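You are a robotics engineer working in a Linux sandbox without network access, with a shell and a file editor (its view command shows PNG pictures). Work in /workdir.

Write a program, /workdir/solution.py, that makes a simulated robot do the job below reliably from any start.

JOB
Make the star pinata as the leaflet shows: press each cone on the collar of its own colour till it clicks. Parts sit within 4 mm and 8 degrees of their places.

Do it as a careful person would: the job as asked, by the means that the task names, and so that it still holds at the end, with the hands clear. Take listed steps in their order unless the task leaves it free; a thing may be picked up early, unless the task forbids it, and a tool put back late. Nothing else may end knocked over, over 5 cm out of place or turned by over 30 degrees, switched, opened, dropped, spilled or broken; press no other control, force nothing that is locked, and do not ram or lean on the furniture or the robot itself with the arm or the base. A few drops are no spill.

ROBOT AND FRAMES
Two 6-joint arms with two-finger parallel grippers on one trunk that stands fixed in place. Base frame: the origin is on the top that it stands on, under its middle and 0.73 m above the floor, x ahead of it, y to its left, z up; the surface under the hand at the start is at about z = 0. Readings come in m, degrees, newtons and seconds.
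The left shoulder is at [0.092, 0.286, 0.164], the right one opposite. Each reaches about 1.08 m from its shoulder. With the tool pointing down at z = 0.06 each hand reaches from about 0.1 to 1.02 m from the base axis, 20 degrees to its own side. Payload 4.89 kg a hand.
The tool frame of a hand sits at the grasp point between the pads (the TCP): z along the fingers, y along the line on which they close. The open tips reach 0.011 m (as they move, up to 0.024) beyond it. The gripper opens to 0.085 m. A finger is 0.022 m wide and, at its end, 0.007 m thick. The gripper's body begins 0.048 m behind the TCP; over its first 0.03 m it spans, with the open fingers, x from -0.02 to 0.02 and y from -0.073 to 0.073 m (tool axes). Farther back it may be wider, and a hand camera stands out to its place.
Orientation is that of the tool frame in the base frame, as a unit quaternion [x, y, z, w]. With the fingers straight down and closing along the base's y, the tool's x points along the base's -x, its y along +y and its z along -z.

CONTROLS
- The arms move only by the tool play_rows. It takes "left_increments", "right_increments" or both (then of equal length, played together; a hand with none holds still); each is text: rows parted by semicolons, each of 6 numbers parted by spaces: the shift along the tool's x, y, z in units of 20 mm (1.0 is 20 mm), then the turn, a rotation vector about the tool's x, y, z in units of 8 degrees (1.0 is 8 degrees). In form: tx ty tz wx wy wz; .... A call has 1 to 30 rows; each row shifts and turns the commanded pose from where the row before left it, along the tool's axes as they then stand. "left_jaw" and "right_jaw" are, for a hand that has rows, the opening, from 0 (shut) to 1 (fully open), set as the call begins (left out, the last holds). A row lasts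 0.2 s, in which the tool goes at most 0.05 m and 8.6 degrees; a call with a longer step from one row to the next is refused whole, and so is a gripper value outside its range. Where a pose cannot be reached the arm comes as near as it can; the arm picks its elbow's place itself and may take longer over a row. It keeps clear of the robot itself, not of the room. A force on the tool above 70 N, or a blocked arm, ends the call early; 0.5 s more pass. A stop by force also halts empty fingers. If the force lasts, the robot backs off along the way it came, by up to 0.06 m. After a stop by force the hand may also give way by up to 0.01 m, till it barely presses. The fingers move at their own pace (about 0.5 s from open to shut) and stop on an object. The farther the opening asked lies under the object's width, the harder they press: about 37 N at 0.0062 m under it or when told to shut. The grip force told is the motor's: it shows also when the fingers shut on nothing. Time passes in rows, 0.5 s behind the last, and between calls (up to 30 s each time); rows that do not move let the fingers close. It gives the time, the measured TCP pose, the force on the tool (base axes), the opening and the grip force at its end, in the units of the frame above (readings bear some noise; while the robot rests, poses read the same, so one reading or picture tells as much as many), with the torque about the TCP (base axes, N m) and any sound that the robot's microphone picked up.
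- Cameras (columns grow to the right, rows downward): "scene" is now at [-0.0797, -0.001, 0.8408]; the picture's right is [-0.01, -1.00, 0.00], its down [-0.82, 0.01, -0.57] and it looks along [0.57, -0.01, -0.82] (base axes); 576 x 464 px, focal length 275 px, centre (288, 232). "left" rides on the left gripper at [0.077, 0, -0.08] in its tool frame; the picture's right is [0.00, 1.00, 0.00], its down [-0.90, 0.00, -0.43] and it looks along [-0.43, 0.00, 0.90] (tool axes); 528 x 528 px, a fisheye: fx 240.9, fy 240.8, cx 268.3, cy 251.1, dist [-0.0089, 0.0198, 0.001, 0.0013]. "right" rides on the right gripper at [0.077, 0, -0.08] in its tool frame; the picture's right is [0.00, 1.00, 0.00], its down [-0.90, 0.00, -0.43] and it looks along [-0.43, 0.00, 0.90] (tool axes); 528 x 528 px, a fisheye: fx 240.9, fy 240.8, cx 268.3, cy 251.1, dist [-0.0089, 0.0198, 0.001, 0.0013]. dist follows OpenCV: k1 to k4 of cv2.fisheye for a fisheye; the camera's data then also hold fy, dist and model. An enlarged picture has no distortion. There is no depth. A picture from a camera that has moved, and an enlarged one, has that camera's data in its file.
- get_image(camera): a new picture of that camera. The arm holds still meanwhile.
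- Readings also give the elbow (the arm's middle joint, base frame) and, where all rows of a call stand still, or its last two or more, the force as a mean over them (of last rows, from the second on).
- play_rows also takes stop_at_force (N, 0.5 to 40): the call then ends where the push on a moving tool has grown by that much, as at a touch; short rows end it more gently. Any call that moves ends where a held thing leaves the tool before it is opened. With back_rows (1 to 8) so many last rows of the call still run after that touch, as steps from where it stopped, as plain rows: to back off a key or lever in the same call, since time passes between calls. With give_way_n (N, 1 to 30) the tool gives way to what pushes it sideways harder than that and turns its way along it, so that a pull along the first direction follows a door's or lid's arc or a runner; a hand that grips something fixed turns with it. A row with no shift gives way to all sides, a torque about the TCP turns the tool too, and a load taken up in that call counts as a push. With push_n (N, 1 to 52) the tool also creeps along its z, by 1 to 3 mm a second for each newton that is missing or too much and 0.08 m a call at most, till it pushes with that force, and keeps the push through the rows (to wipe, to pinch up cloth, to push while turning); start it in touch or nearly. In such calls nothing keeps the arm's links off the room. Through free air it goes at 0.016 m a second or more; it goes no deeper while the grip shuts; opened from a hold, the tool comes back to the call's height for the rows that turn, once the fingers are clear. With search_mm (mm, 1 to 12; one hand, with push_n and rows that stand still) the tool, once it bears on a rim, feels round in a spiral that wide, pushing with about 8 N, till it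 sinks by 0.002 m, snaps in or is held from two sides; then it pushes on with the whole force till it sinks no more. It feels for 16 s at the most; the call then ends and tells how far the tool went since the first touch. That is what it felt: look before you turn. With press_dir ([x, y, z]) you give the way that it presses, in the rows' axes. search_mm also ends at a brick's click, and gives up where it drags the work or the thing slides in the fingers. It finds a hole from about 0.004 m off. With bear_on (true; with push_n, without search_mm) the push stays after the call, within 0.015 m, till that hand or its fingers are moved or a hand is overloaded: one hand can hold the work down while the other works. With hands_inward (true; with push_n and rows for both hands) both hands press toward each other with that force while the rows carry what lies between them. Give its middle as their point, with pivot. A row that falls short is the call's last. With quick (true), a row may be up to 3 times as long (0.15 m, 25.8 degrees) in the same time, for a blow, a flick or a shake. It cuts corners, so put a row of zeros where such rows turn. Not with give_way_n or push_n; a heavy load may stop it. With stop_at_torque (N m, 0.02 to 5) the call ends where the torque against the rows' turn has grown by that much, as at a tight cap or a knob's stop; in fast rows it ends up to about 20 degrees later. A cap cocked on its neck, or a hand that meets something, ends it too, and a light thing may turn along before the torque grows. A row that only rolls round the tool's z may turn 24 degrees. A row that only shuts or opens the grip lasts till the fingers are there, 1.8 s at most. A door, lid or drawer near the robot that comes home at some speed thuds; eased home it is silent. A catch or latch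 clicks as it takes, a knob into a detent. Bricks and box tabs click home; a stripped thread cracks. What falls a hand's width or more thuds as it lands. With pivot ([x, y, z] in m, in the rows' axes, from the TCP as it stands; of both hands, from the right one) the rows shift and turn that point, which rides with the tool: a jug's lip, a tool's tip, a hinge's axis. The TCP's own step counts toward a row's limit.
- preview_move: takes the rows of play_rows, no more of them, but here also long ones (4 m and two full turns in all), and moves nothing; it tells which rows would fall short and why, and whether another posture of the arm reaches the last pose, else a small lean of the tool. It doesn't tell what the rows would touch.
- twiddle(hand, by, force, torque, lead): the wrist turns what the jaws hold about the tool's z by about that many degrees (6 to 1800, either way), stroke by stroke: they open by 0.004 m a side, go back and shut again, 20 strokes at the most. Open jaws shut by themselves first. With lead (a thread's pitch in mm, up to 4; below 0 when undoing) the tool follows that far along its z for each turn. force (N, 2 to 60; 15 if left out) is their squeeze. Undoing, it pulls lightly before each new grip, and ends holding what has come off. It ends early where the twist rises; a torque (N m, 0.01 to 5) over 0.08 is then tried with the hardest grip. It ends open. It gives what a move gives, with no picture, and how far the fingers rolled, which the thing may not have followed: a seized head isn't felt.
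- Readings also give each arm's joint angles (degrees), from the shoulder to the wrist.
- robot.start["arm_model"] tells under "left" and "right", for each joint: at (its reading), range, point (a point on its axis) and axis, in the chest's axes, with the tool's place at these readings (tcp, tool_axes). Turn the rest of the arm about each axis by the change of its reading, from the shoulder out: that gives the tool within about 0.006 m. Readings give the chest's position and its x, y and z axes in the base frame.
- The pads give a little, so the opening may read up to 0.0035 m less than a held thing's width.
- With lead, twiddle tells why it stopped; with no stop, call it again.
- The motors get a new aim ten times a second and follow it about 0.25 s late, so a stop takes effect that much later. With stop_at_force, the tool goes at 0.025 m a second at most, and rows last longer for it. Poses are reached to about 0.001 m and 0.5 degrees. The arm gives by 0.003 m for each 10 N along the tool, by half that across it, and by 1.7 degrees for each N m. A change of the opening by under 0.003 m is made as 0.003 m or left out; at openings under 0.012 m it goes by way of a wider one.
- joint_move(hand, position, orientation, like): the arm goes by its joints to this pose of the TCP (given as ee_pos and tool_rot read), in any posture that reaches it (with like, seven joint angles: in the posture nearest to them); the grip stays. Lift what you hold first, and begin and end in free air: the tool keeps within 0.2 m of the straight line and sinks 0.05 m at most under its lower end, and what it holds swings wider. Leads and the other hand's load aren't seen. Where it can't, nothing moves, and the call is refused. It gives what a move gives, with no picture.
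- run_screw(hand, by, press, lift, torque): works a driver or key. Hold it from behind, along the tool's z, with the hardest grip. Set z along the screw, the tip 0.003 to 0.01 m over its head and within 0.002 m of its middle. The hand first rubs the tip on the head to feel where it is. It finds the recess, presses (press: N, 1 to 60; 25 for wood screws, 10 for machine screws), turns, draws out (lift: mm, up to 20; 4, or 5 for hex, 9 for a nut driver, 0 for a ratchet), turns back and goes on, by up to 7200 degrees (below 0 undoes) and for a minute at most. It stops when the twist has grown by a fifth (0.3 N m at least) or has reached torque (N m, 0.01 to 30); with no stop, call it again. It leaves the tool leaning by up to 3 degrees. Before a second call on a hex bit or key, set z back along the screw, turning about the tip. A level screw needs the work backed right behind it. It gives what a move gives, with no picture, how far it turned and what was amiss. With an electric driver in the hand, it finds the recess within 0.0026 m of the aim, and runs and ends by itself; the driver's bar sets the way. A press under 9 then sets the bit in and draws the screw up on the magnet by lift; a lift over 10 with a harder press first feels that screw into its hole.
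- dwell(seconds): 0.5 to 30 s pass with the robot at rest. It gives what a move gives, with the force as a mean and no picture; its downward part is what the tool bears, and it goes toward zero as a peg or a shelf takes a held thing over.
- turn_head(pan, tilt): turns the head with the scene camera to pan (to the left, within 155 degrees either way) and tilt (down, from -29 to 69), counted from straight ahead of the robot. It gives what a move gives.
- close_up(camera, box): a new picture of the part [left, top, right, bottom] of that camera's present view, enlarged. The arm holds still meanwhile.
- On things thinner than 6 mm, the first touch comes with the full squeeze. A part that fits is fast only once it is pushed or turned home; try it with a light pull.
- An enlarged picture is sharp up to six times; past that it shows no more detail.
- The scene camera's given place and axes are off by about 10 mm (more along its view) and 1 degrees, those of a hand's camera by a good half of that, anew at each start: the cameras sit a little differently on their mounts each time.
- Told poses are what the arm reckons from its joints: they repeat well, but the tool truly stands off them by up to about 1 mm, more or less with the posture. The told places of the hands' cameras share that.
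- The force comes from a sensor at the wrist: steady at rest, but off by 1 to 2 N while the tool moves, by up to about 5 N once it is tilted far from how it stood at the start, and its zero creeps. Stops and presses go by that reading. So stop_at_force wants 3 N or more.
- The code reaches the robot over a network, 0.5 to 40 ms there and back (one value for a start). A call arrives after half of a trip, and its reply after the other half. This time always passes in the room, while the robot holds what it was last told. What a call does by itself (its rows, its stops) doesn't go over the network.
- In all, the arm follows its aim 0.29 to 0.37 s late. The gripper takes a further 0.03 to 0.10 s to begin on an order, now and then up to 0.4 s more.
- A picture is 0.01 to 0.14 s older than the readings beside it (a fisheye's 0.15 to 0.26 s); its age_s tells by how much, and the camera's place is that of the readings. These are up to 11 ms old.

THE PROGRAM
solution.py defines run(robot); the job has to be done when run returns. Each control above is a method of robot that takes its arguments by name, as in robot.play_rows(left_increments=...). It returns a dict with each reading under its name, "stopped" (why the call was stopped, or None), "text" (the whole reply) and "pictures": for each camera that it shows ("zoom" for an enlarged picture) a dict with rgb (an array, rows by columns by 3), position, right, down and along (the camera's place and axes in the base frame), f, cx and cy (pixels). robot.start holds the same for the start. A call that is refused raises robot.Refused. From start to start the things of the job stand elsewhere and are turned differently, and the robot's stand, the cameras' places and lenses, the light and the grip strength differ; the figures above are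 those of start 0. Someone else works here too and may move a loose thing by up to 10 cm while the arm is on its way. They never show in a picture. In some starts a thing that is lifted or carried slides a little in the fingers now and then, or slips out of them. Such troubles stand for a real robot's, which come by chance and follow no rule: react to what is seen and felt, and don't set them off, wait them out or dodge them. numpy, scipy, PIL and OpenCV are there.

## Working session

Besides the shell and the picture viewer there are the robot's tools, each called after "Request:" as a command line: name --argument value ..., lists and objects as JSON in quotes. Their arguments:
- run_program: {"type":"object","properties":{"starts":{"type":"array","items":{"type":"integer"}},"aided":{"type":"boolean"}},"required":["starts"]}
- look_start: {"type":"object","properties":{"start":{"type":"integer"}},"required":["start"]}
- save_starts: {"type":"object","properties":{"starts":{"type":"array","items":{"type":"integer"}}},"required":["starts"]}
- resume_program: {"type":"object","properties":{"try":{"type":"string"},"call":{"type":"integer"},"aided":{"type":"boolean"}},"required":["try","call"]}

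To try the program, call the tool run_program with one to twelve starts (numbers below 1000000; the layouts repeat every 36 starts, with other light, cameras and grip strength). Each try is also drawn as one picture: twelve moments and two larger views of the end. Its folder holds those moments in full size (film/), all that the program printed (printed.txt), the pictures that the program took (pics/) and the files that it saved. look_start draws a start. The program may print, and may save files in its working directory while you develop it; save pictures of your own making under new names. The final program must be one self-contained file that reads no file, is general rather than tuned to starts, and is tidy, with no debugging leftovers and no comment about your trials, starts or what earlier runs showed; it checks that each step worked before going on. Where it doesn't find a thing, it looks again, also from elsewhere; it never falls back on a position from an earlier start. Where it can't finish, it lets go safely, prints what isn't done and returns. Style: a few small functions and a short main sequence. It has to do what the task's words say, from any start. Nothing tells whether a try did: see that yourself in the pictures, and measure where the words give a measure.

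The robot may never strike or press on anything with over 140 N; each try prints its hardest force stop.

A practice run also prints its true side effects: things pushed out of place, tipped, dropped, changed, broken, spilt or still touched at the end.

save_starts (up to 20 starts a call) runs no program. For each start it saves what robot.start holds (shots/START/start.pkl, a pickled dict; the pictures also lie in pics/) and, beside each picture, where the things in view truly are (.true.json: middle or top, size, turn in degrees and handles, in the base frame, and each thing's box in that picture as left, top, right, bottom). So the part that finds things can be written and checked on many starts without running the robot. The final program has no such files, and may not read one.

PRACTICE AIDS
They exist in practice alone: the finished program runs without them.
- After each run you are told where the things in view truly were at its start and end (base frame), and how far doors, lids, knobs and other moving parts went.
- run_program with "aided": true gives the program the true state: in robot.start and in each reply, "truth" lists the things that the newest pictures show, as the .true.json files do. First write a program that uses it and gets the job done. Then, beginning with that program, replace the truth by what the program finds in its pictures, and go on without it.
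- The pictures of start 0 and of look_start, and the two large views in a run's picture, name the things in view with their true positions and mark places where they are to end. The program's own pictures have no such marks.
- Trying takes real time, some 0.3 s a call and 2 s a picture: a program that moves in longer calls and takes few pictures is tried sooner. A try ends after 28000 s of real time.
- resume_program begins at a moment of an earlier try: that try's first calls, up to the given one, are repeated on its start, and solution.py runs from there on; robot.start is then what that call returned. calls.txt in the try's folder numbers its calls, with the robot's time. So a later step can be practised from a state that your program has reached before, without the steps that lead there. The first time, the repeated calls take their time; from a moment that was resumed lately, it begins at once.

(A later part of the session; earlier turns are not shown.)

```bash
cd /workdir && wc -l src/*.py && cat dev/build.sh && cat dev/hooks.py && cat src/a_shapes.py src/b_vision.py
```

```text
  184 src/a_shapes.py
  167 src/b_vision.py
  164 src/c_cell.py
  175 src/d_seeing.py
  416 src/e_steps.py
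 1106 total
#!/bin/bash
cd /workdir; cat src/[a-e]_*.py > solution.py; [ "$1" = clean ] || cat dev/hooks.py >> solution.py; python3 -m py_compile solution.py; wc -l solution.py


# ================================================================ development hooks
import sys, pickle, time, traceback
_log=open('debug.txt','w'); _rec=[]; _S=dict(truth={},n=0,cell=None)
def L(*a): print('%5.0f'%_S['cell'].reading['t'],*a,file=_log,flush=True)
def _f(v,k=1000,d=1): return '('+','.join('%.*f'%(d,x*k) for x in np.ravel(v))+')'
class _Proxy:
    def __init__(s,r): s._r=r; s.start=r.start; s.Refused=r.Refused
    def __getattr__(s,n):
        def call(**k):
            o=getattr(s._r,n)(**k); _S['n']+=1
            if o.get('truth'): _S['truth']={t['name'].replace(' cone','').replace('pinata ',''):t for t in o['truth']}
            x={k2:v for k2,v in o.items() if not any(k2.startswith(p) for p in ['left_','right_','chest','head ','head','pictures','stopped','text','truth']) and k2 not in('t','stops so far') and 'allow' not in k2 and v!=''}
            if o.get('heard'): x['heard']=o['heard']
            if o['stopped'] or (x and x!=_S.get('x')): L('   #%d'%_S['n'],str(o['stopped']).split('; the comm')[0],x)
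            _S['x']=x
            return o
        return call
_photo=Cell.photo
def photo(self,camera,points=None):
    p=_photo(self,camera,points); p.idx=len(_rec); p.who=sys._getframe(1).f_code.co_name
    _rec.append(dict(who=p.who,camera=camera,data={k:v for k,v in p.data.items() if k!='rgb'},mount=self.mounts[camera],truth=_S['truth'],things=dict(self.things),seated=list(self.seated),held=dict(self.held),tool={h:self.tool(h) for h in SIDE},fits=[],call=_S['n']))
    return p
Cell.photo=photo
def _err(name,pose):
    t=_S['truth'].get(name)
    if not t: return ''
    if name in ORDER:
        e=placed(pose,np.array([0.0104,0,0]))-t['centre']
        return 'err%s tilt %.1f/%s'%(_f(e),np.degrees(np.arccos(pose[2,0])),t.get('tilt'))
    return 'err%s yaw %.1f'%(_f((pose[:3,3]-t['centre'])[:3 if name=='ball' else 2]),wrapped(heading(pose)-t['yaw']+(0 if name=='ball' else 90)))
_fit=fit
def fit(picture,parts,guess,spread):
    pose,share=_fit(picture,parts,guess,spread); name=parts[0][0] if len(parts)==1 and parts[0][2] is FOIL else 'ball'
    _rec[picture.idx]['fits'].append((name,[(c,s,"FOIL" if sh is FOIL else "COLLAR" if sh is COLLAR else "FLANK") for c,s,sh in parts],guess,spread,pose,share))
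    if sys._getframe(1).f_code.co_name not in('spot','<genexpr>','<listcomp>'):
        d=inv(guess)@pose
        L('  fit p%d'%picture.idx,picture.who,name,'%.2f'%share,'moved',_f(d[:3,3]),_f(Rotation.from_matrix(d[:3,:3]).as_rotvec(degrees=True),1),_err(name,pose))
    return pose,share
_spot=spot
def spot(cell,picture,name,*a,**k):
    pose=_spot(cell,picture,name,*a,**k); sh=[round(float(f[5]),2) for f in _rec[picture.idx]['fits'] if f[0]==name][-1:]
    if picture.who!='survey' or pose is None or name=='pink' and not cell.seated: L('  spot p%d'%picture.idx,picture.who,name,sh,None if pose is None else _f(pose[:3,3],1000,0)+' %.0f '%heading(pose)+_err(name,pose))
    return pose
spot.__name__='spot'
def _trace(n):
    f=globals()[n]
    def g(cell,*a,**k):
        L(n,*[x for x in a if isinstance(x,(str,list))],'#%d'%_S['n'])
        try: r=f(cell,*a,**k)
        except Trouble as t: L('  TROUBLE in',n,t); raise
        if n=='grasp': L('  width',cell.opening(a[0]),cell.reading[a[0]+'_gripper_force'],'off',_f(cell.tool(a[0])[:3,3]-a[1][:3,3]),'F',cell.force(a[0]))
        if n=='calibrate':
            for c,m in cell.mounts.items(): L('  mount',c,_f(m[:3,3]),_f(Rotation.from_matrix(m[:3,:3]).as_rotvec(degrees=True),1,2))
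            L('  ball',_err('ball',cell.things['ball']))
        return r
    globals()[n]=g
for _n in ['calibrate','grasp','carry_leaflet','pick_up','put_aside','turn_ball','hold_ball','line_up','push_home','check_seat','fit_cone','look_around','take_from_top']: _trace(_n)
_shift=Cell.shift
def shift(self,hand,by,step=0.02):
    r=_shift(self,hand,by,step); who=sys._getframe(1).f_code.co_name
    if who in('push_home','relax'): L('   ',who,_f(self.tool(hand)[:3,3]),'F',self.force(hand),'other',self.force(OTHER[hand]),'w',self.opening(hand),self.reading[hand+'_gripper_force'])
    return r
Cell.shift=shift
_init=Cell.__init__
def init(self,robot): _init(self,robot); _S['cell']=self
Cell.__init__=init
_run=run
def run(robot):
    t0=time.time()
    try: _run(_Proxy(robot))
    except Exception: L(traceback.format_exc()); raise
    finally:
        L('END calls',_S['n'],'pictures',len(_rec),'real %.0f'%(time.time()-t0)); pickle.dump(_rec,open('rec.pkl','wb'))
_jaws=Cell.jaws
def jaws(self,hand,opening):
    _jaws(self,hand,opening); who=sys._getframe(1).f_code.co_name
    if who=='squeeze': _S.setdefault('sq',[]).append('%.1f>%.1f@%.0f'%(opening*1000,self.opening(hand)*1000,self.grip_force(hand)))
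    if who=='follow': L('  RETIGHTEN',self.opening(hand),self.grip_force(hand))
Cell.jaws=jaws
_sq=squeeze
def squeeze(cell,hand,width):
    _S['sq']=[]
    try: _sq(cell,hand,width)
    finally: L('  squeeze',*_S['sq'])
"""Makes the star pinata: presses each of seven cones onto the collar of its colour.

For a side cone the ball is turned so that the collar faces the nearer hand; the other hand
holds the ball from the opposite side. The pink cone goes on top last, against the board.
Lengths are in metres, angles in degrees, and poses are 4 x 4 matrices in the base frame.
"""
from itertools import product

import cv2
import numpy as np
from numpy.linalg import inv, norm
from scipy.ndimage import map_coordinates
from scipy.optimize import least_squares
from scipy.spatial import cKDTree
from scipy.spatial.distance import cdist
from scipy.spatial.transform import Rotation

ORDER = ('blue', 'yellow', 'orange', 'red', 'purple', 'green', 'pink')    # as in the leaflet
SIDE = {'left': 1, 'right': -1}
OTHER = {'left': 'right', 'right': 'left'}
UP = np.array([0.0, 0.0, 1.0])


class Trouble(Exception):
    """A step did not work out; it may be tried again."""


# ---------------------------------------------------------------- geometry

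def frame(at=(0, 0, 0), yaw=0, pitch=0, roll=0):
    pose = np.eye(4)
    pose[:3, :3] = Rotation.from_euler('ZYX', [yaw, pitch, roll], degrees=True).as_matrix()
    pose[:3, 3] = at
    return pose


def moved(pose, shift, turn=(0, 0, 0)):
    """The pose shifted, and turned about its own origin by a rotation vector."""
    new = pose.copy()
    new[:3, :3] = Rotation.from_rotvec(turn, degrees=True).as_matrix() @ pose[:3, :3]
    new[:3, 3] += shift
    return new


def placed(pose, points):
    return points @ pose[:3, :3].T + pose[:3, 3]


def unit(vectors):
    return vectors / np.maximum(norm(vectors, axis=-1, keepdims=True), 1e-9)


def wrapped(angle):
    return (angle + 180) % 360 - 180


def heading(pose):
    """The direction of a pose's x axis on the table, also when that axis is steep."""
    return np.degrees(np.arctan2(-pose[0, 1], pose[1, 1]))


def apart(a, b):
    """The distance between two poses and the angle between their x axes."""
    return norm(a[:3, 3] - b[:3, 3]), np.degrees(np.arccos(np.clip(a[:3, 0] @ b[:3, 0], -1, 1)))


def close_to(a, b, distance, angle):
    return all(np.less(apart(a, b), (distance, angle)))


def levelled(pose):
    """The same origin and x axis, with the y axis level."""
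    x, y, z = pose[:3, 0]
    return frame(pose[:3, 3], np.degrees(np.arctan2(y, x)), -np.degrees(np.arcsin(z)))


def line(a, b, step, long_way=False):
    """Poses from a to b along a straight line, each within a row's reach of the last."""
    swing = wrapped(heading(b) - heading(a))
    swing -= long_way * np.copysign(360, swing)
    swung = moved(a, 0, swing * UP)
    tilt = Rotation.from_matrix(b[:3, :3] @ swung[:3, :3].T).as_rotvec(degrees=True)
    shift = b[:3, 3] - a[:3, 3]
    count = int(max(norm(shift) / step, (abs(swing) + norm(tilt)) / 7.5)) + 1
    return [moved(moved(swung, t * shift, t * tilt), 0, (t - 1) * swing * UP)
            for t in np.arange(1, count + 1) / count]


def route(start, goal, step, rise, bulge, long_way):
    """Poses that lead up, across and down; the way across may bulge away from the robot."""
    top = max(start[2, 3], goal[2, 3]) + rise
    up, over = [moved(pose, (top - pose[2, 3]) * UP) for pose in (start, goal)]
    across = line(up, over, step, long_way)
    if bulge:
        middle = moved(across[(len(across) - 1) // 2], (bulge, 0, 0))
        across = line(up, middle, step) + line(middle, over, step)
    return line(start, up, step) + across + line(over, goal, step)


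# ---------------------------------------------------------------- the things

def profile(*corners):
    """(x, radius) points of a turned shape, from corners in mm from a cone's mouth."""
    corners = (np.array(corners) - [55, 0]) / 1000
    pieces = [np.linspace(a, b, int(norm(b - a) / 0.004) + 1, endpoint=False)
              for a, b in zip(corners, corners[1:])]
    return np.vstack(pieces + [corners[-1]])


def rings(shape, count=24):
    """The surface of a turned shape: one ring of points around the x axis for each row."""
    angle = np.arange(count) * 2 * np.pi / count
    x, radius = shape[:, :1], shape[:, 1:]
    return np.stack([x + 0 * angle, radius * np.cos(angle), radius * np.sin(angle)], -1)


def grid(*axes):
    return np.array(list(product(*axes)), float)


# A cone's origin is where it is gripped, 55 mm from its mouth; its x axis points to the tip.
FOIL = profile((13.5, 23.6), (110, 5.3))
CONE = profile((0, 27.5), (13.5, 25.5), (111, 5), (131, 8))
COLLAR = profile((2, 23.0), (25, 18.7), (28, 15.5), (28, 13))
FLANK = np.linspace(COLLAR[0], COLLAR[5], 12)    # what a cone before a collar leaves in view
BALL_RADIUS, BALL_HEIGHT, STAR_RADIUS = 0.0735, 0.068, 0.21
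BEARING = dict(red=0, yellow=60, blue=120, orange=180, green=240, purple=300)
SEAT = {colour: frame(yaw=angle) @ frame((0.134, 0, 0)) for colour, angle in BEARING.items()}
SEAT['pink'] = frame((0, 0, 0.1185), pitch=-90)
BOARD_TOP = 0.009
# The leaflet's origin is the middle of its foot. On its face, z runs up from the lower edge.
FACE = frame((0.0965, 0, 0), pitch=-30)
FACE_HEIGHT = 0.303
# Where the cradles hold their cones, from the middle of the board's top.
CRADLES = [frame((x, 0.2825 * side, 0.028), 90 * side) for x in (-0.06, 0.03, 0.12) for side in (1, -1)]
FOOTPRINT = dict(board=(0.18, 0.37), leaflet=(0.0965, 0.21))    # half of the depth and the width


def parts_of(name, seated):
    """The coloured parts of the ball or a cone, as (colour, pose on the thing, shape)."""
    if name != 'ball':
        return [(name, np.eye(4), FOIL)]
    return [(c, seat, FOIL if c in seated else COLLAR) for c, seat in SEAT.items()]


def surface_of(name, seated):
    """Points that cover a thing's surface, in its own frame."""
    if name == 'leaflet':
        face = placed(FACE, grid([0], np.linspace(-0.21, 0.21, 43), np.linspace(0, FACE_HEIGHT, 31)))
        props = [np.linspace((-0.085, y, 0), (-0.03, y, 0.22), 20) for y in (-0.126, 0.126)]
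        return np.vstack([face] + props)
    if name != 'ball':
        return rings(CONE, 16)[::2].reshape(-1, 3)
    body = BALL_RADIUS * unit(grid(*[np.linspace(-1, 1, 10)] * 3))
    return np.vstack([body] + [placed(seat, rings(CONE if c in seated else COLLAR).reshape(-1, 3))
                               for c, seat in SEAT.items()])


def border(name, margin):
    """Points around the outline of the board or the leaflet, this far outside it."""
    half_x, half_y = np.add(FOOTPRINT[name], margin)
    steps = np.linspace(-0.9, 0.9, 13)
    foot = np.vstack([grid([-1, 1], steps, [0]), grid(steps, [-1, 1], [0])]) * [half_x, half_y, 0]
    face = placed(FACE, grid([0], [-half_y, half_y], (steps + 1) / 2 * FACE_HEIGHT))
    return np.vstack([foot, face]) if name == 'leaflet' else foot


def marks_of(name, seated):
    """How a thing looks, roughly: (colour, points on or beside it, weight of a match)."""
    if name in FOOTPRINT:
        return [('warm', border(name, margin), -np.sign(margin))
                for margin in (-0.012, -0.004, 0.004, 0.012)]
    marks = []
    for colour, pose, shape in parts_of(name, seated):
        rows = shape[1::4] if shape is FOIL else shape[1:6:2]
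        on = [(x, k * r, 0) for x, r in rows for k in (-0.6, 0, 0.6)]
        off = [(x, k * (r + 0.012), 0) for x, r in rows for k in (-1, 1)]
        marks += [(colour, placed(pose, np.array(on)), 1 / len(rows)),
                  (colour, placed(pose, np.array(off)), -0.7 / len(rows))]
    if name != 'ball':
        marks.append((name, rings(profile((7, 26.5)))[0, 4:9], -0.15))    # the white frill
    return marks


# ---------------------------------------------------------------- pictures

# Hue from, to; saturation from, to.
COLOURS = dict(red=(-6, 13, 0.58, 2), orange=(13, 30, 0.68, 2), yellow=(32, 60, 0.74, 2),
               green=(90, 146, 0.4, 2), blue=(208, 245, 0.43, 2), purple=(252, 316, 0.35, 2),
               pink=(319, 355, 0.45, 2))


def sampled(image, pixels):
    return map_coordinates(image, [pixels[..., 1], pixels[..., 0]], order=1)


class Picture:
    """A picture, and the pose of its camera (x right, y down, z along the view)."""

    def __init__(self, data, mount):
        told = np.eye(4)
        told[:3] = np.array([data[k] for k in ('right', 'down', 'along', 'position')]).T
        self.data, self.pose, self.masks = data, told @ mount, {}
        smooth = cv2.GaussianBlur(data['rgb'].astype(np.float32) / 255, (0, 0), 0.8)
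        self.hsv = cv2.cvtColor(smooth, cv2.COLOR_RGB2HSV)
        self.channels = cv2.split(np.sqrt(smooth))

    def pixels(self, points):
        local = placed(inv(self.pose), points)
        across, depth = local[..., :2], local[..., 2:]
        if self.data.get('model') == 'fisheye':
            angle = np.arctan2(norm(across, axis=-1, keepdims=True), depth)
            flat = unit(across) * angle * np.polyval([*self.data['dist'][::-1], 1], angle ** 2)
        else:
            flat = across / np.maximum(depth, 1e-3)
        return flat * self.data['f'] + [self.data['cx'], self.data['cy']]

    def shows(self, pixels):
        return ((pixels > 5) & (pixels < np.array(self.hsv.shape[1::-1]) - 6)).all(-1)

    def shades(self, pixels):
        return np.stack([sampled(channel, pixels) for channel in self.channels], -1)

    def match(self, colour, pixels):
        """How well the picture has this colour at these pixels, from 0 to 1."""
        if colour not in self.masks:
            hue, saturation, value = cv2.split(self.hsv)
            if colour == 'warm':    # like wood or card, unlike the blue table
                inside = saturation * np.cos(np.radians(hue - 35)) / 0.6
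            else:
                low, high, pale, strong = COLOURS[colour]
                inside = np.min([((high - low) / 2 - abs(wrapped(hue - (low + high) / 2))) / 4,
                                 (saturation - pale) / 0.08, (strong - saturation) / 0.08,
                                 (value - 0.06) / 0.04], axis=0)
            self.masks[colour] = np.clip(inside + 0.5, 0, 1)
        return sampled(self.masks[colour], pixels)

    def blank(self, points):
        """Paints over what these points span, so that it matches no colour."""
        hull = cv2.convexHull(self.pixels(points).clip(-2000, 2000).astype(np.int32))
        cv2.fillConvexPoly(self.hsv, hull, (0, 0, 0))
        self.masks = {}


def scores(picture, marks, places):
    """How well the marks match at each place (x, y, z, yaw); 1 is a full match."""
    cos, sin = np.cos(np.radians(places[:, 3:])), np.sin(np.radians(places[:, 3:]))
    total = 0
    for colour, points, weight in marks:
        x, y, z = points.T
        turned = np.stack([cos * x - sin * y, sin * x + cos * y, 0 * cos + z], -1)
        total += weight * picture.match(colour, picture.pixels(turned + places[:, None, :3])).sum(1)
    return total / sum(weight * len(points) for _, points, weight in marks if weight > 0)


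def search(picture, marks, guess, spans):
    """The best level pose, and its score, within spans (x, y, yaw) of a guess."""
    best, steps = np.r_[guess[:3, 3], heading(guess)], np.array([0.012, 0.012, min(12, spans[2] / 4)])
    for _ in range(2):
        x, y, yaw = [np.arange(-span, span + step / 2, step) for span, step in zip(spans, steps)]
        places = best + grid(x, y, [0], yaw)
        found = scores(picture, marks, places)
        best, spans, steps = places[found.argmax()], steps * 1.25, steps / 4
    return frame(best[:3], best[3]), found.max()


def outline(shape, eye):
    """Points where a turned shape's colour ends as seen from eye, and the way outward at each."""
    surface = rings(shape, 48)
    points, along = surface[:-1], np.diff(surface, axis=0)
    around = np.cross([1, 0, 0], points)
    normal = np.cross(around, along)
    facing = (unit(normal) * unit(eye - points)).sum(-1)
    front = facing > 0
    flank = (front != np.roll(front, 1, 1)) & (abs(facing) <= abs(np.roll(facing, 1, 1)))
    flank |= (front != np.roll(front, -1, 1)) & (abs(facing) < abs(np.roll(facing, -1, 1)))
    rim, frill = np.zeros_like(front), np.zeros_like(front)
    rim[1:] = (front[1:] != front[:-1]) & ~flank[1:]
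    frill[0] = (facing[0] > 0.3) & (shape is FOIL)
    tangent = np.where(flank[..., None], along, around)
    outward = unit(np.cross(tangent, eye - points))
    outward *= np.sign((outward * np.where(frill[..., None], -along, normal)).sum(-1))[..., None]
    return points[flank | rim | frill], outward[flank | rim | frill]


def edge_offsets(picture, colour, pixels, normals, reach):
    """How far along each normal the colour ends in a sharp edge (nan for none), in pixels."""
    def across(offsets):
        return pixels[:, None] + offsets[:, None] * unit(normals)[:, None]

    scale = np.median(norm(normals, axis=1))
    width = max(2, int(reach * scale))
    offsets = np.arange(-width, width + 1)
    # Near its outline, foil mirrors other colours; so its own is sought over a band.
    band = np.linspace(1.5, 2 + 0.005 * scale, 5)
    inside = np.max([picture.match(colour, across(offsets - k)) for k in band], axis=0)
    outside = np.max([picture.match(colour, across(offsets + k + 1)) for k in band], axis=0)
    before, step, after = [norm(picture.shades(across(offsets + k + 1)) - picture.shades(across(offsets + k - 1)),
                                axis=2) for k in (-1, 0, 1)]
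    merit = np.sqrt(step) * (step >= np.maximum(before, after)) * inside * (1 - 0.75 * outside)
    best = np.arange(len(merit)), (merit * (1 - 0.3 * abs(offsets) / width)).argmax(1)
    between = (after - before) / (4 * step - 2 * before - 2 * after + 1e-9)
    return np.where(merit[best] > 0.1, (offsets + between)[best], np.nan)


def find_edges(picture, parts, pose, reach):
    """Looks for the parts' outlines within reach of where the pose puts them.

    Returns, for each outline point in view: the point, the pixel where its edge was found,
    the edge's normal (in metres for a pixel) and whether there was an edge at all.
    """
    eye, found = placed(inv(pose), picture.pose[:3, 3]), []
    for colour, seat, shape in parts:
        points, outward = outline(shape, placed(inv(seat), eye))
        points, beside = placed(seat, points), placed(seat, points + 0.001 * outward)
        pixels = picture.pixels(placed(pose, points))
        normals = (picture.pixels(placed(pose, beside)) - pixels) / 0.001
        ray = unit(eye - points)
        behind = ((points * ray).sum(1) < 0) & (norm(np.cross(points, ray), axis=1) < BALL_RADIUS)
        seen = picture.shows(pixels) & ~(behind & (len(parts) > 1))
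        if seen.any():
            points, pixels, normals = points[seen], pixels[seen], normals[seen]
            offsets = edge_offsets(picture, colour, pixels, normals, reach)
            found.append((points, pixels + np.nan_to_num(offsets)[:, None] * unit(normals),
                          normals / (normals ** 2).sum(1, keepdims=True), ~np.isnan(offsets)))
    return [np.concatenate(column) for column in zip(*found)]


def fit(picture, parts, guess, spread):
    """The pose that lays the parts' outlines on the picture's, and the share that agrees.

    spread tells how far the guess may be off: along its own x, y, z, then about them.
    """
    def pose_at(change):
        return guess @ moved(np.eye(4), *np.split(change * spread, 2))

    def gaps(change):
        return ((picture.pixels(placed(pose_at(change), points)) - pixels) * normals).sum(1)

    change = np.zeros(6)
    for reach in (0.014, 0.01, 0.007, 0.005, 0.003, 0.002, 0.0015):
        edges = find_edges(picture, parts, pose_at(change), reach)
        if not edges:
            return guess, 0
        points, pixels, normals, real = edges
        blur = np.maximum(reach / 3, norm(normals, axis=1))
        weight = real * np.sqrt(60 / max(60, real.sum()))
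        change = least_squares(lambda c: np.r_[weight * np.arctan(gaps(c) / blur), c], change, max_nfev=10).x
    return pose_at(change), (real & (abs(gaps(change)) < 1.2 * blur)).sum() / max(len(real), 20)
```

```bash
cd /workdir && cat src/c_cell.py src/d_seeing.py
```

```text
# ---------------------------------------------------------------- the robot

DOWN = frame(pitch=180)    # fingers down, camera on the side of -x
OPEN = 0.066    # wide enough for a collar, and to see a cone between the fingers
NARROW = 0.05    # just wide enough for a cone that was measured from close by
BASE = {hand: np.array([0.06, 0.42 * side, 0.164]) for hand, side in SIDE.items()}
MAST = grid([-0.03, 0.03], [-0.03, 0.03], np.arange(0, 0.9, 0.02))
# Spheres (x, y, z, radius) in the tool's frame: camera, the box opposite, palm, knuckles.
GRIPPER = np.array([(0.075, 0, -0.09, 0.026), (-0.035, 0, -0.096, 0.022), (0, 0, -0.075, 0.026),
                    (0, 0.042, -0.06, 0.022), (0, -0.042, -0.06, 0.022)])
# Spheres that fill a cone: a wreath in its mouth, and a row along its axis.
HELD = np.vstack([np.c_[rings(profile((8, 19)), 8)[0], np.full(8, 0.009)],
                  [(x, 0, 0, radius + 0.001) for x, radius in CONE[6::3]]])


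def arm_spheres(hand, tool):
    """Spheres that cover an arm, and a measure of its room to the limits of its joints."""
    side, base, axis = SIDE[hand], BASE[hand], tool[:3, 2]
    wrist = tool[:3, 3] - 0.242 * axis
    x, y, _ = wrist - base
    pan = np.arctan2(y, x) + side * np.arcsin(min(1, 0.134 / np.hypot(x, y)))
    out = np.array([np.cos(pan), np.sin(pan), 0])
    inward = side * np.cross(out, UP)
    link = unit(side * np.cross(inward, axis))
    knee = wrist - 0.1 * link
    ahead, above = (knee - base) @ out, (knee - base) @ UP
    span = np.hypot(ahead, above)
    rise = np.arctan2(above, ahead) + np.arccos(min(1, (0.027 + span ** 2) / (0.85 * span)))
    shoulder = base + 0.138 * inward
    elbow = shoulder + 0.425 * (np.cos(rise) * out + np.sin(rise) * UP)
    links = [(shoulder, elbow), (elbow + 0.03 * inward, elbow - 0.131 * inward),
             (elbow - 0.131 * inward, knee - 0.127 * inward), (knee - 0.16 * inward, knee),
             (knee - 0.035 * link, wrist), (wrist - 0.03 * axis, tool[:3, 3] - 0.125 * axis)]
    centres = np.vstack([np.linspace(a, b, int(norm(b - a) / 0.03) + 2) for a, b in links])
    roll = np.degrees(np.arccos(np.clip(-tool[:3, 0] @ link, -1, 1)))
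    room = min(span - 0.19, 0.79 - span, np.hypot(x, y) - 0.16, norm(elbow[:2]) - 0.195,
               (168 - roll) * 0.005, (0.9 - abs(axis @ inward)) * 0.2)
    return np.c_[centres, np.full(len(centres), 0.048)], room


def leaflet_gap(hand, tool, leaflet):
    """How far an arm, with the wide housing of its shoulder, stays from the leaflet stand."""
    arm, points = arm_spheres(hand, tool)[0], placed(leaflet, surface_of('leaflet', ()))
    inward, offsets = unit(arm[0, :3] - BASE[hand]), points - arm[0, :3]
    housing = np.maximum(offsets @ inward - 0.088, norm(np.cross(offsets, inward), axis=1) - 0.07)
    return min(housing.min(), (cdist(arm[:, :3], points).min(1) - arm[:, 3]).min())


class Cell:
    """The robot, with what it knows about the things before it."""

    def __init__(self, robot):
        self.robot, self.reading, self.heard = robot, dict(robot.start), ''
        self.things, self.seated, self.held = {}, [], {}
        self.mounts = {camera: np.eye(4) for camera in robot.start['pictures']}
        self.first_tool = {hand: self.tool(hand) for hand in SIDE}

    def tool(self, hand):
        pose = frame(self.reading[hand + '_ee_pos'])
        pose[:3, :3] = Rotation.from_quat(self.reading[hand + '_tool_rot']).as_matrix()
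        return pose

    def force(self, hand):
        return np.array(self.reading[hand + '_force'])

    def opening(self, hand):
        return self.reading[hand + '_gripper_width']

    def grip_force(self, hand):
        return self.reading[hand + '_gripper_force']

    def surface(self, name):
        return placed(self.things[name], surface_of(name, self.seated))

    def photo(self, camera, points=None):
        """A new picture: the whole view, or the part with these points, enlarged."""
        if points is None:
            return Picture(self.robot.get_image(camera=camera)['pictures'][camera], self.mounts[camera])
        first = Picture(self.robot.start['pictures'][camera], self.mounts[camera])
        if camera in SIDE:
            points = placed(self.first_tool[camera] @ inv(self.tool(camera)), points)
        pixels = first.pixels(points).clip(20, np.array(first.hsv.shape[1::-1]) - 20)
        box = np.r_[pixels.min(0) - 12, pixels.max(0) + 12].astype(int).tolist()
        return Picture(self.robot.close_up(camera=camera, box=box)['pictures']['zoom'], self.mounts[camera])

    def play(self, hand, path=(), opening=None, **options):
        """Leads a hand through these poses and lets it settle. Tells why it stopped, if it did."""
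        poses = [self.tool(hand), *path]
        steps = [inv(a) @ b for a, b in zip(poses, poses[1:])] + [np.eye(4)] * 2
        rows = [np.r_[s[:3, 3] / 0.02, Rotation.from_matrix(s[:3, :3]).as_rotvec(degrees=True) / 8]
                for s in steps]
        if opening is not None:
            options[hand + '_jaw'] = float(np.clip(opening / 0.085, 0, 1))
        for part in np.array_split(rows, (len(rows) + 29) // 30):
            options[hand + '_increments'] = '; '.join(' '.join(f'{v:.4f}' for v in row) for row in part)
            reply = self.robot.play_rows(**options)
            self.reading.update(reply)
            self.heard += str(reply.get('heard') or '')
            if reply['stopped']:
                break
        return reply['stopped']

    def jaws(self, hand, opening):
        self.play(hand, [self.tool(hand)] * 2, opening)

    def follow(self, hand, path, opening=None):
        stopped = self.play(hand, path, opening)
        if hand in self.held and not stopped and self.grip_force(hand) < 10:    # it slid and got loose
            self.jaws(hand, self.opening(hand) - 0.005)
        if stopped or not close_to(self.tool(hand), path[-1], 0.008, 4):
            raise Trouble(f'the {hand} hand did not get there ({stopped or "out of reach"})')

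    def move(self, hand, goal, step=0.02, opening=None):
        self.follow(hand, line(self.tool(hand), goal, step), opening)

    def shift(self, hand, by, step=0.02):
        return self.play(hand, line(self.tool(hand), moved(self.tool(hand), by), step))

    def feel(self, hand, goal):
        """Goes to the goal gently, ending at a touch. Tells how far short it stayed."""
        self.play(hand, line(self.tool(hand), goal, 0.005), stop_at_force=6)
        return apart(self.tool(hand), goal)[0]

    def clearance(self, hand, opening=None, without=()):
        """A function that tells how far the arm stays from everything over some tool poses."""
        names = set(self.things) - {'board', *without}
        tree = cKDTree(np.vstack([MAST] + [self.surface(name) for name in names]))
        other, _ = arm_spheres(OTHER[hand], self.tool(OTHER[hand]))
        other = np.vstack([other, np.c_[placed(self.tool(OTHER[hand]), GRIPPER[:, :3]), GRIPPER[:, 3]]])
        half = (opening or self.opening(hand)) / 2 + 0.006
        local = np.vstack([GRIPPER, grid([0], [-half, half], [0.01, -0.01, -0.03], [0.011])])
        if hand in self.held:
            local = np.vstack([local, np.c_[placed(self.held[hand][1], HELD[:, :3]), HELD[:, 3]]])

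        def at(tool):
            arm, room = arm_spheres(hand, tool)
            spheres = np.vstack([arm, np.c_[placed(tool, local[:, :3]), local[:, 3]]])
            centres, radii = spheres[:, :3], spheres[:, 3]
            gaps = np.minimum(tree.query(centres)[0], (cdist(centres, other[:, :3]) - other[:, 3]).min(1))
            over_board = (centres[:, 2] - radii - BOARD_TOP)[:len(arm) + len(GRIPPER)]
            return min(room, (gaps - radii).min(), over_board.min())
        return lambda *tools: min(map(at, tools))

    def travel(self, hand, goal, opening=None):
        """Goes up, across and down to the goal, by the shortest route that is safe."""
        start, clear, best = self.tool(hand), self.clearance(hand, opening), (np.inf,)
        step = 0.02 if hand in self.held else 0.035
        for bulge, rise, long_way in product((0, 0.1), (0, 0.025, 0.05, 0.08, 0.12, 0.17), (False, True)):
            detour = 0.001 * (rise + bulge) + 0.0001 * long_way
            if detour < best[0]:
                path = route(start, goal, step, rise, bulge, long_way)
                gaps = np.array([clear(pose) for pose in path])
                risk = (np.maximum(0.02 - gaps, 0) ** 2).sum()
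                best = min(best, (detour + risk, gaps.min(), path), key=lambda option: option[0])
        if best[1] < min(0, clear(start)) - 0.008:
            raise Trouble(f'the {hand} hand has no clear way')
        self.follow(hand, best[2], opening)


def choose(options, clearance, enough=0.015):
    """The first option with enough clearance, or else the one with the most."""
    return max(options, key=lambda option: min(clearance(option), enough))


# ---------------------------------------------------------------- finding things

# Where each kind of thing may be: the middle, and the spans in x, y and yaw.
RANGE = dict(board=(frame((0.52, 0, BOARD_TOP)), (0.12, 0.2, 6)),
             leaflet=(frame((0.2, 0, 0)), (0.1, 0.24, 24)),
             ball=(frame((0.53, 0, BALL_HEIGHT)), (0.22, 0.34, 180)),
             cone=(frame((0.51, 0.02, 0.031)), (0.25, 0.6, 180)))
# How far a guess may be off, as fit takes it.
STANDING = (0.01, 0.01, 0.002, 0.5, 0.5, 8)
LYING = (0.01, 0.01, 0.0005, 0, 2, 10)
GRIPPED = (0.008, 0.003, 0.006, 0, 10, 3)
ON_COLLAR = (0.008, 0.002, 0.0002, 0, 0.3, 6)
NUDGED = (0.004, 0.004, 0.001, 0.3, 0.3, 2)
UNKNOWN = (0.01, 0.01, 0.01, 3, 3, 8)
COLLAR_ENDS = np.array([placed(seat, np.array([-0.027, 0, 0])) for seat in SEAT.values()])
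MOUTH_VIEW = grid([-0.1, 0.035], [-0.04, 0.04], [0])


def cradled(cell, cone):
    poses = [inv(cell.things['board'] @ cradle) @ cone for cradle in CRADLES]
    return any((abs(np.r_[pose[:2, 3], heading(pose)]) < (0.03, 0.02, 15)).all() for pose in poses)


def at_rest(cell, cone):
    """How a cone rests at this place and heading: level in a cradle, or else on its side."""
    x, y, _ = cone[:3, 3]
    if cradled(cell, cone):
        return frame((x, y, BOARD_TOP + 0.028), heading(cone))
    on_board = (abs(placed(inv(cell.things['board']), cone[:3, 3])[:2]) < FOOTPRINT['board']).all()
    return frame((x, y, BOARD_TOP * on_board + 0.02), heading(cone), 8)


def spot(cell, picture, name, near=None, spread=None):
    """The pose of a thing in a picture, or None. With near, only that close to where it was."""
    def merit(fitted):
        pose, share = fitted
        return share + scores(picture, marks, np.array([[*pose[:3, 3], heading(pose)]]))[0]

    guess, spans = RANGE.get(name, RANGE['cone'])
    if near and name not in FOOTPRINT:
        guess, spans = cell.things[name], (near, near, 180)
        guess = at_rest(cell, guess) if name in ORDER else frame((*guess[:2, 3], BALL_HEIGHT))
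    marks = marks_of(name, cell.seated)
    pose, score = search(picture, marks, guess, spans)
    if name in FOOTPRINT:
        return pose if score > 0.2 else None
    if score < 0.4:
        return None
    parts = parts_of(name, cell.seated)
    if name in ORDER:    # its colour leaves open which way a cone points, and where its frill is
        guesses = [at_rest(cell, pose @ frame((slide, 0, 0), yaw))
                   for slide, yaw in product((0, -0.018, 0.018), (0, 180))]
        pose = at_rest(cell, max((fit(picture, parts, guess, LYING) for guess in guesses), key=merit)[0])
    pose, share = fit(picture, parts, pose, spread or (LYING if name in ORDER else STANDING))
    return pose if share > (0.6 if name in ORDER and spans[0] > 0.05 else 0.4) else None


def hide_ball(cell, picture):
    """Blanks the ball and its collars, so that they are not taken for cones."""
    picture.blank(placed(cell.things['ball'], 0.078 * unit(grid(*[(-1, -0.4, 0.4, 1)] * 3))))
    for seat in SEAT.values():
        picture.blank(placed(cell.things['ball'] @ seat, rings(profile((-8, 29), (30, 19))).reshape(-1, 3)))


def spot_all(cell, picture, names):
    """Notes where this picture shows the things. Returns the names that it does not show."""
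    missing = []
    for name in names:
        if name in ORDER and 'ball' in cell.things:
            hide_ball(cell, picture)
        ranges = (0.024, 0.132) if name in cell.things and name not in FOOTPRINT else (None,)
        poses = (spot(cell, picture, name, near) for near in ranges)
        pose = next((pose for pose in poses if pose is not None), None)
        if pose is None:
            missing.append(name)
        else:
            cell.things[name] = pose
    return missing


def look_around(cell, names):
    """Seeks these things from above the whole table, with one hand after the other."""
    for hand, side in SIDE.items():
        for x, y, _ in placed(cell.things['board'], grid([0.05, -0.13], [0.14 * side, 0.42 * side], [0])):
            views = [frame((x, y, z), yaw * side) @ DOWN for z, yaw in product((0.3, 0.35), (90, 135, 45))]
            clear = cell.clearance(hand)
            if names and max(map(clear, views)) > 0.015:
                cell.travel(hand, choose(views, clear, 0.03))
                names = spot_all(cell, cell.photo(hand), names)
        rest(cell, hand)


def survey(cell):
    """Finds the board, the ball and the loose cones."""
    names = ['board', 'ball'] + [colour for colour in ORDER if colour not in cell.seated]
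    table = placed(cell.things['board'], grid([-0.24, 0.24], [-0.55, 0.55], [0]))
    names = spot_all(cell, cell.photo('scene', table), names)
    for camera in ('left', 'right', 'scene'):
        if names:
            names = spot_all(cell, cell.photo(camera), names)
    if set(names) - set(cell.things):
        look_around(cell, [name for name in names if name not in cell.things])
    if 'ball' not in cell.things:
        raise Trouble('the ball is nowhere to be seen')


def look_at(cell, hand, name):
    """Measures a thing from close by. Tells whether it is still where it was thought to be."""
    before = cell.things[name]
    extent = placed(before, grid([-0.08, 0.095], [-0.06, 0.06], [0]))
    picture = cell.photo(hand, cell.surface(name) if name == 'ball' else extent)
    if name != 'ball':
        hide_ball(cell, picture)
    pose = spot(cell, picture, name, 0.036)
    if pose is not None:
        cell.things[name] = pose
    elif spot_all(cell, cell.photo(hand), [name]):
        del cell.things[name]
        raise Trouble(f'the {name} one is not in sight')
    return pose is not None and close_to(before, pose, 0.015, 12)


def view_of_ball(cell, hand, turn):
    """A clear pose that shows the hand's camera the ball, with the wrist turned this far."""
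    ball = cell.things['ball'][:3, 3]
    bearing = np.degrees(np.arctan2(ball[1] - 0.42 * SIDE[hand], ball[0]))
    views = [frame(ball, bearing + swing, -tilt) @ frame(yaw=turn) @ DOWN @ frame((-0.02, 0, -distance))
             for tilt, swing, distance in product((0, 15, 30, 45), (0, -30, 30), (0.17, 0.21))]
    return choose(views, cell.clearance(hand), 0.04)


def view_of_cone(cell, hand, colour, turn):
    """A clear pose from which the hand's camera looks down on a cone."""
    cone = frame(cell.things[colour][:3, 3], heading(cell.things[colour]) + turn)
    views = [moved(cone @ frame(pitch=lean) @ DOWN, height * UP)
             for height, lean in product((0.07, 0.11, 0.15), (30, 15, 0))]
    return choose(views, cell.clearance(hand, OPEN), 0.008)


def sight_ball(cell, camera):
    """The camera's told pose, and the collars' places in the camera's frame."""
    picture = cell.photo(camera, cell.things['ball'][:3, 3] + 0.14 * unit(grid(*[(-1, 0, 1)] * 3)))
    pose = spot(cell, picture, 'ball', 0.06, UNKNOWN)
    if pose is None:
        raise Trouble('the ball is not in sight')
    return camera, picture.pose, placed(inv(picture.pose) @ pose, COLLAR_ENDS)


def calibrate(cell):
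    """Works out how each camera really sits, from several views of the ball."""
    cameras, sightings = list(cell.mounts), [sight_ball(cell, 'scene')]
    for hand in SIDE:
        for turn in (-80, 0, 80):
            cell.travel(hand, view_of_ball(cell, hand, turn * SIDE[hand]), 0.085)
            sightings.append(sight_ball(cell, hand))
        rest(cell, hand)

    def unpack(values):
        errors = values[3:].reshape(3, 2, 3) * [[0.008], [1]]
        ball = moved(cell.things['ball'], [*values[:2] / 100, BALL_HEIGHT - cell.things['ball'][2, 3]],
                     values[2] * UP)
        return frame(ball[:3, 3], heading(ball)), {c: moved(np.eye(4), *e) for c, e in zip(cameras, errors)}

    def gaps(values):
        ball, errors = unpack(values)
        return np.ravel([placed(told @ errors[camera], seen) - placed(ball, COLLAR_ENDS)
                         for camera, told, seen in sightings])

    values = least_squares(lambda v: np.r_[gaps(v) / 0.002, v[3:]], np.zeros(21)).x
    if gaps(values).std() > 0.002:
        raise Trouble('the views of the ball disagree')
    cell.things['ball'], errors = unpack(values)
    cell.mounts = {camera: cell.mounts[camera] @ errors[camera] for camera in cameras}
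```

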